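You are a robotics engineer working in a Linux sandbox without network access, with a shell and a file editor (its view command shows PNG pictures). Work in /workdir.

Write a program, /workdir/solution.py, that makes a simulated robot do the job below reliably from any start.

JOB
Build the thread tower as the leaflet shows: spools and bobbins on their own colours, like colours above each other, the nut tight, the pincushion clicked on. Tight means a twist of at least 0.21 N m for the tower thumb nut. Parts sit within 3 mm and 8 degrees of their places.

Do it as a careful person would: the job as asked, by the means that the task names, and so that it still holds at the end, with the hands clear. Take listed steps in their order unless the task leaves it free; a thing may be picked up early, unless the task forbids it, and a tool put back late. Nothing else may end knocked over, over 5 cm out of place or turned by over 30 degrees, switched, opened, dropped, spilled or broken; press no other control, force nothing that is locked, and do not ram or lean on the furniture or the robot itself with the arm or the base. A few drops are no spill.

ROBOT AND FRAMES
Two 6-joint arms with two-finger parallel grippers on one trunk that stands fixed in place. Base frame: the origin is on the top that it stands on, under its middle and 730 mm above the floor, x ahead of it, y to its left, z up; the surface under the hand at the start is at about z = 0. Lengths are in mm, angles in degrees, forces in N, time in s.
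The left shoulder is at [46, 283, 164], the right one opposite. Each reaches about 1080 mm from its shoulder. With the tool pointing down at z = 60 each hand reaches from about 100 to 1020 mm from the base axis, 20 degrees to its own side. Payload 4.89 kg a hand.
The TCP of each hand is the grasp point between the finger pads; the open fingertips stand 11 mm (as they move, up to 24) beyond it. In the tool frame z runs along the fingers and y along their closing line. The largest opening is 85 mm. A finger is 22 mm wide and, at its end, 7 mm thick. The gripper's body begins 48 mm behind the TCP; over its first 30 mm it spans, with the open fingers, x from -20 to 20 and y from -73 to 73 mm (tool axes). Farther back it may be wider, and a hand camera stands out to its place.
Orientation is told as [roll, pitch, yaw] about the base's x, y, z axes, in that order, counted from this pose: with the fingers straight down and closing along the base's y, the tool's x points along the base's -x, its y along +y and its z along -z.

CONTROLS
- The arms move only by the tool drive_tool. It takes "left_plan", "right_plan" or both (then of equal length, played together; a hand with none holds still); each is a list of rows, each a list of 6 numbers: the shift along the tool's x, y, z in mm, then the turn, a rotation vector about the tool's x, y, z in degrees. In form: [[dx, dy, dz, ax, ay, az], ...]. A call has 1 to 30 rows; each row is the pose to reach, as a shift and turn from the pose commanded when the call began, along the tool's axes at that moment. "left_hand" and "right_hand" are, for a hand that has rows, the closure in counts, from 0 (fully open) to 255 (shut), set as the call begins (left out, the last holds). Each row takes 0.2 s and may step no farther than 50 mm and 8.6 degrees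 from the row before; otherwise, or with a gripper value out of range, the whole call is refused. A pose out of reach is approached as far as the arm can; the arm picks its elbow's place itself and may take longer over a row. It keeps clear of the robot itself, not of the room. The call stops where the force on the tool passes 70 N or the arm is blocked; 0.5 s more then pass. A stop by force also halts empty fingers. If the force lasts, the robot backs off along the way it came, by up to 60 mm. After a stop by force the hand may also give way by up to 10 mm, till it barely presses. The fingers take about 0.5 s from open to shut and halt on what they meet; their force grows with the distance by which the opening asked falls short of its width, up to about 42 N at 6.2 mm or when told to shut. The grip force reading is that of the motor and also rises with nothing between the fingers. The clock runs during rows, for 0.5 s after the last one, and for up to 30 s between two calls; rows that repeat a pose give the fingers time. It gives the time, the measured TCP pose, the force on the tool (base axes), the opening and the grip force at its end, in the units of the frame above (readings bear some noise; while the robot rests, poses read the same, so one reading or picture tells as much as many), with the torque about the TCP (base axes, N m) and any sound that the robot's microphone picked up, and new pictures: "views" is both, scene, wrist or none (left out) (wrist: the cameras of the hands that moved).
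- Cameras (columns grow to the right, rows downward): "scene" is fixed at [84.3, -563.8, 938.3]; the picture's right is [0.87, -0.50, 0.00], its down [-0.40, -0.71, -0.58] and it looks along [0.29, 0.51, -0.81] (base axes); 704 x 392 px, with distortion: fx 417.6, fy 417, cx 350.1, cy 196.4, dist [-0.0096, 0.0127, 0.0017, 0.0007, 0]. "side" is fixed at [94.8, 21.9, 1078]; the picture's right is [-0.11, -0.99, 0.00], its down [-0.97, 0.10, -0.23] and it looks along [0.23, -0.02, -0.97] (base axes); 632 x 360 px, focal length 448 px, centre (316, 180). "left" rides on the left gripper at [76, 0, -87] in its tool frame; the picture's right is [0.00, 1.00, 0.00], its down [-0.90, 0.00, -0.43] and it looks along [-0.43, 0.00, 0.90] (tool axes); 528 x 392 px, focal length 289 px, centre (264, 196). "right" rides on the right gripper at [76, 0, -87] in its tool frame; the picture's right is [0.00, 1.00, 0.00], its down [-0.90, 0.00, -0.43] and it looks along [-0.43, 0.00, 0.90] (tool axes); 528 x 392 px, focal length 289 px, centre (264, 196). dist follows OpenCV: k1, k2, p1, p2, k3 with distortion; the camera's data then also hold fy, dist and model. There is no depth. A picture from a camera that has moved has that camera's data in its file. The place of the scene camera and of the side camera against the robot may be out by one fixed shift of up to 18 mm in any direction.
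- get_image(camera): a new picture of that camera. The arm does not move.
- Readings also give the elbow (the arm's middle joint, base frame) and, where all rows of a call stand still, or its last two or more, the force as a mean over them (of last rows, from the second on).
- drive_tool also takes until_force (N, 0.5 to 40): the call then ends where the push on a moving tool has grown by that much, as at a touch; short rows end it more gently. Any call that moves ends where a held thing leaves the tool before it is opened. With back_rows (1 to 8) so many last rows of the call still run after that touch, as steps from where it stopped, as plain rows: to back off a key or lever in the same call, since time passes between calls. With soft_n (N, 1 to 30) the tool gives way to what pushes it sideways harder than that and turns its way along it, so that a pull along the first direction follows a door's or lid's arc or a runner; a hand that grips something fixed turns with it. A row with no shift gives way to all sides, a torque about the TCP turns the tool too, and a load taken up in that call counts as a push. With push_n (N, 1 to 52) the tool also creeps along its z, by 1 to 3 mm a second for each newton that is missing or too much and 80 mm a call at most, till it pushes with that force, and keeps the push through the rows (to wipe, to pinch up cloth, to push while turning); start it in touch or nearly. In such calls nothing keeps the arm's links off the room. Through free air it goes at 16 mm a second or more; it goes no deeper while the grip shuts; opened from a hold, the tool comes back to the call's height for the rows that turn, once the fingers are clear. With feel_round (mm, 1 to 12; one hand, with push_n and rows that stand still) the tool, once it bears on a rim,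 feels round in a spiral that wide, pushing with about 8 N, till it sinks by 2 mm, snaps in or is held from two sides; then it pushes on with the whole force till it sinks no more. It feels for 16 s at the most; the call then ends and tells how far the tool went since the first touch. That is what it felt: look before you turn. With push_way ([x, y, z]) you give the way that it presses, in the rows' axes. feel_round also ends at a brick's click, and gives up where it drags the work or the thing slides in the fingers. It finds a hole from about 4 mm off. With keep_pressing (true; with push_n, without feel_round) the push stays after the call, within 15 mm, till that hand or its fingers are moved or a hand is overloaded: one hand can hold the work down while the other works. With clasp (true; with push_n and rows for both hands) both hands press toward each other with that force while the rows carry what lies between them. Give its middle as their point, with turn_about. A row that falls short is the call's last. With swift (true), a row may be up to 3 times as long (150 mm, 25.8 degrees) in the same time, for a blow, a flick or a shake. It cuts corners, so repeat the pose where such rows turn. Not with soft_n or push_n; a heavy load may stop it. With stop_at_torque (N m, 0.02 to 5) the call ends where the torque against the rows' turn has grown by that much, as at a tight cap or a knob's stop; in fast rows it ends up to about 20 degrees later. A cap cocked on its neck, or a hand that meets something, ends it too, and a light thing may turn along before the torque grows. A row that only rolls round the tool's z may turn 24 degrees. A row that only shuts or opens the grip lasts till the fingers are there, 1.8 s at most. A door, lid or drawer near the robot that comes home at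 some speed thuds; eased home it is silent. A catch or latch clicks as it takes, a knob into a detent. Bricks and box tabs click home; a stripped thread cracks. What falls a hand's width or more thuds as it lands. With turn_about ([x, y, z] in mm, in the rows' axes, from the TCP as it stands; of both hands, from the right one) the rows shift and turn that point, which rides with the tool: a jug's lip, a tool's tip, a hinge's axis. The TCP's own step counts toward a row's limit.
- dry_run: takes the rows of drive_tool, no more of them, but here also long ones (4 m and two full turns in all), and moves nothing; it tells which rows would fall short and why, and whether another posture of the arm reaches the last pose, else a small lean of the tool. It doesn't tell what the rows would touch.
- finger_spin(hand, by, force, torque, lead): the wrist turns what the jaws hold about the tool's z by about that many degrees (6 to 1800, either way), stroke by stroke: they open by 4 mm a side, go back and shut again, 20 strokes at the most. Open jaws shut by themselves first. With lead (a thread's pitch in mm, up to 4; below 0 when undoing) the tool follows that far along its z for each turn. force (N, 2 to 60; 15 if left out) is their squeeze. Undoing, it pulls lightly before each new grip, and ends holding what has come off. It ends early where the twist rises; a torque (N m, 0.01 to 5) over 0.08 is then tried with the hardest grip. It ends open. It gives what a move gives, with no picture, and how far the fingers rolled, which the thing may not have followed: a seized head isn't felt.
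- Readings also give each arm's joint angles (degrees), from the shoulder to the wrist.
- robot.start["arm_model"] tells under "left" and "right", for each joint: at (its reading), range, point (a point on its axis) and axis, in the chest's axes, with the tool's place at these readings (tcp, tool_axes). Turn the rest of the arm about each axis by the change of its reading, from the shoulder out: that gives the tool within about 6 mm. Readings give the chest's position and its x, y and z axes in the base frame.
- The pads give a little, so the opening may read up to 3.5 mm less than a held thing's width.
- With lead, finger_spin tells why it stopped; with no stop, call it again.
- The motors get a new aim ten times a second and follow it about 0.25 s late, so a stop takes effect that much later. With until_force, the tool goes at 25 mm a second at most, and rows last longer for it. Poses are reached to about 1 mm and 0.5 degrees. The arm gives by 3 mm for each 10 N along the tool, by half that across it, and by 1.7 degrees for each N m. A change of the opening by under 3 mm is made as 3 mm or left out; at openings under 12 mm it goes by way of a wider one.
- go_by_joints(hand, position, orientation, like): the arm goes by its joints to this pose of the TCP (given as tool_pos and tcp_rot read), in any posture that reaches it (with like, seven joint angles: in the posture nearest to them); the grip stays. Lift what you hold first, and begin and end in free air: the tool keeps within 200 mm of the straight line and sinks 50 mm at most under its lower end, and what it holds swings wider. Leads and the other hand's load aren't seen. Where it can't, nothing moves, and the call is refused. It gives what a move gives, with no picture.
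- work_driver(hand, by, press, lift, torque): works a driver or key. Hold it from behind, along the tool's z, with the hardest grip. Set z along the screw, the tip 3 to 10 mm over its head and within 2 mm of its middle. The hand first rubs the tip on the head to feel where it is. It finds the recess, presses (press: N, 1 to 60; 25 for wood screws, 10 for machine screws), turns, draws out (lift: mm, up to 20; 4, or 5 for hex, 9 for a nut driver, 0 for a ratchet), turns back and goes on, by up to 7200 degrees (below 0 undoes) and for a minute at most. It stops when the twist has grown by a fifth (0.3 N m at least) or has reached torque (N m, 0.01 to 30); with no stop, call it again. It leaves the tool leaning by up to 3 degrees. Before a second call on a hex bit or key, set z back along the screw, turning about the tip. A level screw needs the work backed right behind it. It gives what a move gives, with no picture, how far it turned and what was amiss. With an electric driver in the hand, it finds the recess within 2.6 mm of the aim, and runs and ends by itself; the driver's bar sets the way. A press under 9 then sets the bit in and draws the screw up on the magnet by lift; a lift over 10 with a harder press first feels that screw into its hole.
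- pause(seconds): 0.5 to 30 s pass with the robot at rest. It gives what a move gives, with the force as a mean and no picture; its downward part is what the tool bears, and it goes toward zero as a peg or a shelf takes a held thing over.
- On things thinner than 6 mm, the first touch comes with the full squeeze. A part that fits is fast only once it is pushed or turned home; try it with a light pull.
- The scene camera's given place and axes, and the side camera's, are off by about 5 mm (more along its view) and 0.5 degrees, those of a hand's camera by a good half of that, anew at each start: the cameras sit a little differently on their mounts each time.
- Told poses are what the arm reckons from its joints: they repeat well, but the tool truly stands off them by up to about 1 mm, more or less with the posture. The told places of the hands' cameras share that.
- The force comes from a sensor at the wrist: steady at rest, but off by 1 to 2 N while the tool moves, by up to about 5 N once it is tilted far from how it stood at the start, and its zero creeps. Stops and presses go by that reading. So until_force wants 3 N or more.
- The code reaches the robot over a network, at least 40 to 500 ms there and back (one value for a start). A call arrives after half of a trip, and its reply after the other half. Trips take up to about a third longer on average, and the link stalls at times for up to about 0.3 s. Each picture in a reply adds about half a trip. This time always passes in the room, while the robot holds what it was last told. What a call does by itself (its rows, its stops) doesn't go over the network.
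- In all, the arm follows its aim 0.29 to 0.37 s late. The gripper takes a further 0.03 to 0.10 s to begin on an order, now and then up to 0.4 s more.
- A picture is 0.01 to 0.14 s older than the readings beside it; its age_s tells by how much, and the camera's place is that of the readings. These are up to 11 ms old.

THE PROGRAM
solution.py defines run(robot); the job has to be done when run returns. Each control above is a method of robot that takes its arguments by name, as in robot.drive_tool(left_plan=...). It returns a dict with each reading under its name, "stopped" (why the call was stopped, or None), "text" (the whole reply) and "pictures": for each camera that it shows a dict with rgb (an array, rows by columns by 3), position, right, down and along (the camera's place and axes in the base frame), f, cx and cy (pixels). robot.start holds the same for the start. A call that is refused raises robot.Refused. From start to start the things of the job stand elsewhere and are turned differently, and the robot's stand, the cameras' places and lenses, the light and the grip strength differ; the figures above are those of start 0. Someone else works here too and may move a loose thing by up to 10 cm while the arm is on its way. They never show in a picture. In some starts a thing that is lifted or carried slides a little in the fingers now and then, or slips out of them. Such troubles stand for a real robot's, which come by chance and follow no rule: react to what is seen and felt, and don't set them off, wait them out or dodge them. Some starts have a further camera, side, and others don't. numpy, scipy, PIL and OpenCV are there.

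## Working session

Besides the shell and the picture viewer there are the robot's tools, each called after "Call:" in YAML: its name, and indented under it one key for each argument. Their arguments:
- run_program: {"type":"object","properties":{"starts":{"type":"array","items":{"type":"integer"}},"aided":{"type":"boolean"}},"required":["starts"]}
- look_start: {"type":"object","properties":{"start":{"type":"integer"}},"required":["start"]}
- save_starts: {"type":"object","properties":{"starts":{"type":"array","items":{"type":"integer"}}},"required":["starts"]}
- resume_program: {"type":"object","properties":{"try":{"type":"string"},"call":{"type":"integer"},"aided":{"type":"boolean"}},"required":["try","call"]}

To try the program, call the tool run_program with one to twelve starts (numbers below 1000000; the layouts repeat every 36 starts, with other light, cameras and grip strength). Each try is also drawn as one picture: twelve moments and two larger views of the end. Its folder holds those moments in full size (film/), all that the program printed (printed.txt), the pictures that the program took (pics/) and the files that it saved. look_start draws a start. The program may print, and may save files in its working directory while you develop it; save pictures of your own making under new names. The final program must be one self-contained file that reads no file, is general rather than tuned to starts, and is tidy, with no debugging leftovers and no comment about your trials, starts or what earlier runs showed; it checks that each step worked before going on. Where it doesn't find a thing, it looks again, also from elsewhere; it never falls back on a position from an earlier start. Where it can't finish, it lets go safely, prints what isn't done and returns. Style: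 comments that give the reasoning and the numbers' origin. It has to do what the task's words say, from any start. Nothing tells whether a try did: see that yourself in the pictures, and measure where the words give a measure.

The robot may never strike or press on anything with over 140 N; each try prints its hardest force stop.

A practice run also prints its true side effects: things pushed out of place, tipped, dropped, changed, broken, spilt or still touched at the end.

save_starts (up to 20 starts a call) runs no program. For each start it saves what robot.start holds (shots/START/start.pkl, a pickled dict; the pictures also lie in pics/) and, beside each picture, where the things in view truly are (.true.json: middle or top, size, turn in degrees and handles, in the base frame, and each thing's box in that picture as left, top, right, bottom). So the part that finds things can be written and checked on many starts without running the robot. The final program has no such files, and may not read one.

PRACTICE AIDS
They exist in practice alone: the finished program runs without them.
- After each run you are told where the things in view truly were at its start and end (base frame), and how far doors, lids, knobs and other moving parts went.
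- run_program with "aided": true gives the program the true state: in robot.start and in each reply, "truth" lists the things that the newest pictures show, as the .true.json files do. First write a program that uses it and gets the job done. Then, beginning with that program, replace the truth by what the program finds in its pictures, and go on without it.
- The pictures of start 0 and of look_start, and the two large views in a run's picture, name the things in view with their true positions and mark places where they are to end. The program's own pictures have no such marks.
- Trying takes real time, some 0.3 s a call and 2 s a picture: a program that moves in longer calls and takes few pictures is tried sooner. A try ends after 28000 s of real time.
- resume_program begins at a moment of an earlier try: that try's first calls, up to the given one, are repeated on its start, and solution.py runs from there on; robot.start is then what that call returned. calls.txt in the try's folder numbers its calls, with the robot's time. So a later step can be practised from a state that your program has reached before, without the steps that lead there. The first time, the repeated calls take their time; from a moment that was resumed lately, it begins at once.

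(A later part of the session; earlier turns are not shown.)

Call:
run_program:
  starts: [32,33,34,35]

```text
start 32: the program ran to its end; ended at 1068 s after 533 calls; force stops 0; side effects: none; picture: runs/048_start32/film.png
truly, at the start (base frame, mm): thread tower base middle [300.0, -42.0, 93.0], turned 180.0 degrees; wooden spool middle [476.0, 276.0, 23.0], turned -64.0 degrees; matching bobbin middle [271.0, 260.0, 13.0], turned 114.0 degrees; wooden spool middle [472.0, 215.0, 23.0], turned 160.0 degrees; matching bobbin middle [383.0, 238.0, 13.0], turned -96.0 degrees; wooden spool middle [474.0, 150.0, 23.0], turned -126.0 degrees; matching bobbin middle [420.0, 193.0, 13.0], turned -81.0 degrees; wooden spool middle [377.0, 327.0, 30.0], turned -87.0 degrees; matching bobbin middle [366.0, 285.0, 13.0], turned 13.0 degrees; wooden spool middle [422.0, 260.0, 30.0], turned -90.0 degrees; matching bobbin middle [238.0, 194.0, 13.0], turned -90.0 degrees; wooden spool middle [358.0, 194.0, 30.0], turned -90.0 degrees; matching bobbin middle [234.0, 236.0, 13.0], turned -100.0 degrees; long column middle [415.0, 132.0, 39.0], turned -90.0 degrees; short column middle [319.0, 340.0, 21.0], turned -83.0 degrees; bobbin tier middle [422.0, -392.0, 20.0], turned -7.0 degrees
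truly, at the end (base frame, mm): thread tower base middle [301.0, -42.0, 93.0], turned 180.0 degrees; wooden spool middle [266.0, 18.0, 45.0], turned -62.0 degrees; matching bobbin middle [276.0, 1.0, 100.0], turned 88.0 degrees; wooden spool middle [231.0, -41.0, 45.0], turned 160.0 degrees; matching bobbin middle [251.0, -42.0, 100.0], turned -98.0 degrees; wooden spool middle [266.0, -102.0, 45.0], turned -168.0 degrees; matching bobbin middle [275.0, -85.0, 100.0], turned -72.0 degrees; wooden spool middle [335.0, -103.0, 45.0], turned -87.0 degrees; matching bobbin middle [325.0, -85.0, 100.0], turned 13.0 degrees; wooden spool middle [371.0, -42.0, 45.0], turned -105.0 degrees; matching bobbin middle [350.0, -43.0, 100.0], turned -125.0 degrees; wooden spool middle [336.0, 18.0, 45.0], turned -91.0 degrees; matching bobbin middle [325.0, 0.0, 100.0], turned -77.0 degrees; long column middle [301.0, -42.0, 54.0], turned -90.0 degrees; short column middle [301.0, -42.0, 126.0], turned -89.0 degrees; bobbin tier middle [300.0, -42.0, 99.0], turned 180.0 degrees
The thread tower is built.

start 33: the program ran to its end; ended at 1061 s after 561 calls; force stops 0; side effects: none; picture: runs/048_start33/film.png
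truly, at the start (base frame, mm): thread tower base middle [299.0, -73.0, 93.0], turned -88.0 degrees; wooden spool middle [493.0, 285.0, 23.0], turned 48.0 degrees; matching bobbin middle [426.0, 237.0, 13.0], turned -145.0 degrees; wooden spool middle [353.0, 277.0, 30.0], turned -90.0 degrees; matching bobbin middle [219.0, 96.0, 13.0], turned 40.0 degrees; wooden spool middle [297.0, 132.0, 30.0], turned -8.0 degrees; matching bobbin middle [254.0, 275.0, 13.0], turned 79.0 degrees; wooden spool middle [354.0, 211.0, 30.0], turned -90.0 degrees; matching bobbin middle [491.0, 180.0, 6.0], turned 143.0 degrees; wooden spool middle [484.0, 110.0, 23.0], turned 67.0 degrees; matching bobbin middle [268.0, 173.0, 13.0], turned 12.0 degrees; wooden spool middle [350.0, 134.0, 30.0], turned -171.0 degrees; matching bobbin middle [428.0, 175.0, 13.0], turned 106.0 degrees; long column middle [412.0, 83.0, 39.0], turned -90.0 degrees; short column middle [339.0, 83.0, 21.0], turned -90.0 degrees; bobbin tier middle [412.0, -432.0, 20.0], turned -90.0 degrees
truly, at the end (base frame, mm): thread tower base middle [298.0, -73.0, 93.0], turned -88.0 degrees; wooden spool middle [239.0, -109.0, 45.0], turned 88.0 degrees; matching bobbin middle [255.0, -98.0, 100.0], turned 101.0 degrees; wooden spool middle [301.0, -142.0, 45.0], turned -93.0 degrees; matching bobbin middle [298.0, -123.0, 100.0], turned 102.0 degrees; wooden spool middle [359.0, -106.0, 45.0], turned -9.0 degrees; matching bobbin middle [342.0, -97.0, 100.0], turned 87.0 degrees; wooden spool middle [357.0, -36.0, 45.0], turned -92.0 degrees; matching bobbin middle [340.0, -47.0, 100.0], turned 141.0 degrees; wooden spool middle [297.0, -3.0, 45.0], turned 67.0 degrees; matching bobbin middle [297.0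, -24.0, 100.0], turned 14.0 degrees; wooden spool middle [237.0, -39.0, 45.0], turned -169.0 degrees; matching bobbin middle [254.0, -49.0, 100.0], turned -69.0 degrees; long column middle [298.0, -72.0, 54.0], turned -90.0 degrees; short column middle [298.0, -73.0, 126.0], turned -89.0 degrees; bobbin tier middle [298.0, -73.0, 99.0], turned -89.0 degrees
Trouble: the jaws didn't get hold of the blue spool.
The thread tower is built.

start 34: the program ran to its end; ended at 1003 s after 539 calls; force stops 0; side effects: none; picture: runs/048_start34/film.png
truly, at the start (base frame, mm): thread tower base middle [349.0, 1.0, 93.0], turned -175.0 degrees; wooden spool middle [422.0, 376.0, 30.0], turned -90.0 degrees; matching bobbin middle [248.0, 350.0, 13.0], turned -97.0 degrees; wooden spool middle [487.0, 315.0, 23.0], turned 177.0 degrees; matching bobbin middle [471.0, 199.0, 6.0], turned -16.0 degrees; wooden spool middle [421.0, 312.0, 30.0], turned 170.0 degrees; matching bobbin middle [302.0, 250.0, 13.0], turned -10.0 degrees; wooden spool middle [229.0, 250.0, 30.0], turned -178.0 degrees; matching bobbin middle [224.0, 203.0, 13.0], turned -83.0 degrees; wooden spool middle [309.0, 319.0, 30.0], turned -61.0 degrees; matching bobbin middle [403.0, 253.0, 13.0], turned 131.0 degrees; wooden spool middle [358.0, 244.0, 30.0], turned -90.0 degrees; matching bobbin middle [366.0, 338.0, 13.0], turned 137.0 degrees; long column middle [387.0, 172.0, 39.0], turned -80.0 degrees; short column middle [342.0, 182.0, 21.0], turned -90.0 degrees; bobbin tier middle [412.0, -332.0, 20.0], turned -90.0 degrees
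truly, at the end (base frame, mm): thread tower base middle [349.0, 1.0, 93.0], turned -175.0 degrees; wooden spool middle [309.0, 59.0, 45.0], turned -91.0 degrees; matching bobbin middle [321.0, 43.0, 100.0], turned 8.0 degrees; wooden spool middle [280.0, -5.0, 45.0], turned 167.0 degrees; matching bobbin middle [300.0, -3.0, 100.0], turned -16.0 degrees; wooden spool middle [319.0, -62.0, 45.0], turned 170.0 degrees; matching bobbin middle [328.0, -43.0, 100.0], turned -9.0 degrees; wooden spool middle [389.0, -56.0, 45.0], turned -173.0 degrees; matching bobbin middle [378.0, -39.0, 100.0], turned -107.0 degrees; wooden spool middle [419.0, 7.0, 45.0], turned -65.0 degrees; matching bobbin middle [399.0, 6.0, 100.0], turned 131.0 degrees; wooden spool middle [378.0, 65.0, 45.0], turned -90.0 degrees; matching bobbin middle [371.0, 46.0, 100.0], turned 137.0 degrees; long column middle [349.0, 1.0, 54.0], turned -81.0 degrees; short column middle [349.0, 1.0, 126.0], turned -91.0 degrees; bobbin tier middle [349.0, 1.0, 99.0], turned -175.0 degrees
Trouble: the bobbin tier has been moved.
The thread tower is built.

start 35: the program ran to its end; ended at 1093 s after 552 calls; force stops 0; side effects: none; picture: runs/048_start35/film.png
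truly, at the start (base frame, mm): thread tower base middle [314.0, -100.0, 93.0], turned -92.0 degrees; wooden spool middle [494.0, 128.0, 23.0], turned 22.0 degrees; matching bobbin middle [252.0, 232.0, 13.0], turned -2.0 degrees; wooden spool middle [493.0, 194.0, 23.0], turned 107.0 degrees; matching bobbin middle [251.0, 172.0, 13.0], turned 65.0 degrees; wooden spool middle [422.0, 144.0, 30.0], turned -90.0 degrees; matching bobbin middle [414.0, 250.0, 13.0], turned -5.0 degrees; wooden spool middle [354.0, 236.0, 30.0], turned -123.0 degrees; matching bobbin middle [296.0, 144.0, 13.0], turned -90.0 degrees; wooden spool middle [231.0, 275.0, 30.0], turned 69.0 degrees; matching bobbin middle [258.0, 133.0, 13.0], turned -79.0 degrees; wooden spool middle [337.0, 137.0, 30.0], turned 85.0 degrees; matching bobbin middle [305.0, 265.0, 13.0], turned -63.0 degrees; long column middle [415.0, 82.0, 39.0], turned -90.0 degrees; short column middle [351.0, 71.0, 21.0], turned 109.0 degrees; bobbin tier middle [412.0, -432.0, 20.0], turned -90.0 degrees
truly, at the end (base frame, mm): thread tower base middle [314.0, -100.0, 93.0], turned -92.0 degrees; wooden spool middle [252.0, -132.0, 45.0], turned 22.0 degrees; matching bobbin middle [271.0, -123.0, 100.0], turned -3.0 degrees; wooden spool middle [311.0, -170.0, 45.0], turned 87.0 degrees; matching bobbin middle [312.0, -149.0, 100.0], turned 53.0 degrees; wooden spool middle [373.0, -137.0, 45.0], turned -90.0 degrees; matching bobbin middle [356.0, -128.0, 100.0], turned -4.0 degrees; wooden spool middle [376.0, -67.0, 45.0], turned -124.0 degrees; matching bobbin middle [359.0, -78.0, 100.0], turned -88.0 degrees; wooden spool middle [318.0, -30.0, 45.0], turned 69.0 degrees; matching bobbin middle [318.0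, -51.0, 100.0], turned -81.0 degrees; wooden spool middle [255.0, -63.0, 45.0], turned 85.0 degrees; matching bobbin middle [273.0, -73.0, 100.0], turned -83.0 degrees; long column middle [314.0, -100.0, 54.0], turned -88.0 degrees; short column middle [315.0, -100.0, 126.0], turned 111.0 degrees; bobbin tier middle [315.0, -100.0, 99.0], turned -93.0 degrees
Trouble: the green spool has been moved.
The thread tower is built.
```

```bash
cd /workdir && python3 dev/fin.py 048 32:301,-42,180 33:298,-73,-88 34:349,1,-175 35:314,-100,-92 && python3 - <<'E'
import cv2,glob,numpy as np
a=cv2.imread('tmp/a.png'); t=[a[r*250:r*250+250,c*250:c*250+250] for r in range(2) for c in range(6)][:8]
rows=[]
for k,d in enumerate(sorted(glob.glob('runs/048_*'))):
    im=cv2.resize(cv2.imread(d+'/film.png')[600:],(800,250),interpolation=cv2.INTER_AREA)
    rows.append(np.hstack([t[2*k],t[2*k+1],im]))
cv2.imwrite('tmp/b.png',np.vstack(rows))
E
cmp solution.py runs/048_start32/solution.py && echo same
```

```text
32 cal 0.74 | thimble t xy 0.2 z +0.3 q0.83 | thumb nut xy 0.6 z -0.7 q0.85 | thimble xy 1.6 z +0.8 q0.71 | thimble xy 0.6 z +0.6 q0.68 | pincushio xy 0.1 z -0.1 q0.75
33 cal 0.69 | thimble t xy 0.1 z +1.1 q0.70 | thumb nut xy 0.9 z -1.0 q0.74 | thimble xy 1.6 z +0.3 q0.67 | thimble xy 1.1 z +0.5 q0.55 | pincushio xy 0.5 z -0.7 q0.68
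34 cal 0.68 | thimble t xy 0.2 z +0.4 q0.79 | thumb nut xy 0.5 z -0.3 q0.78 | thimble xy 0.8 z +0.3 q0.71 | thimble xy 1.3 z +1.1 q0.59 | pincushio xy 0.5 z -0.1 q0.72
35 cal 0.69 | thimble t xy 0.3 z +0.8 q0.68 | thumb nut xy 0.9 z -0.7 q0.79 | thimble xy 1.1 z +0.1 q0.69 | thimble xy 1.6 z +0.4 q0.57 | pincushio xy 0.1 z -0.1 q0.67
same
```

View /workdir/tmp/b.png

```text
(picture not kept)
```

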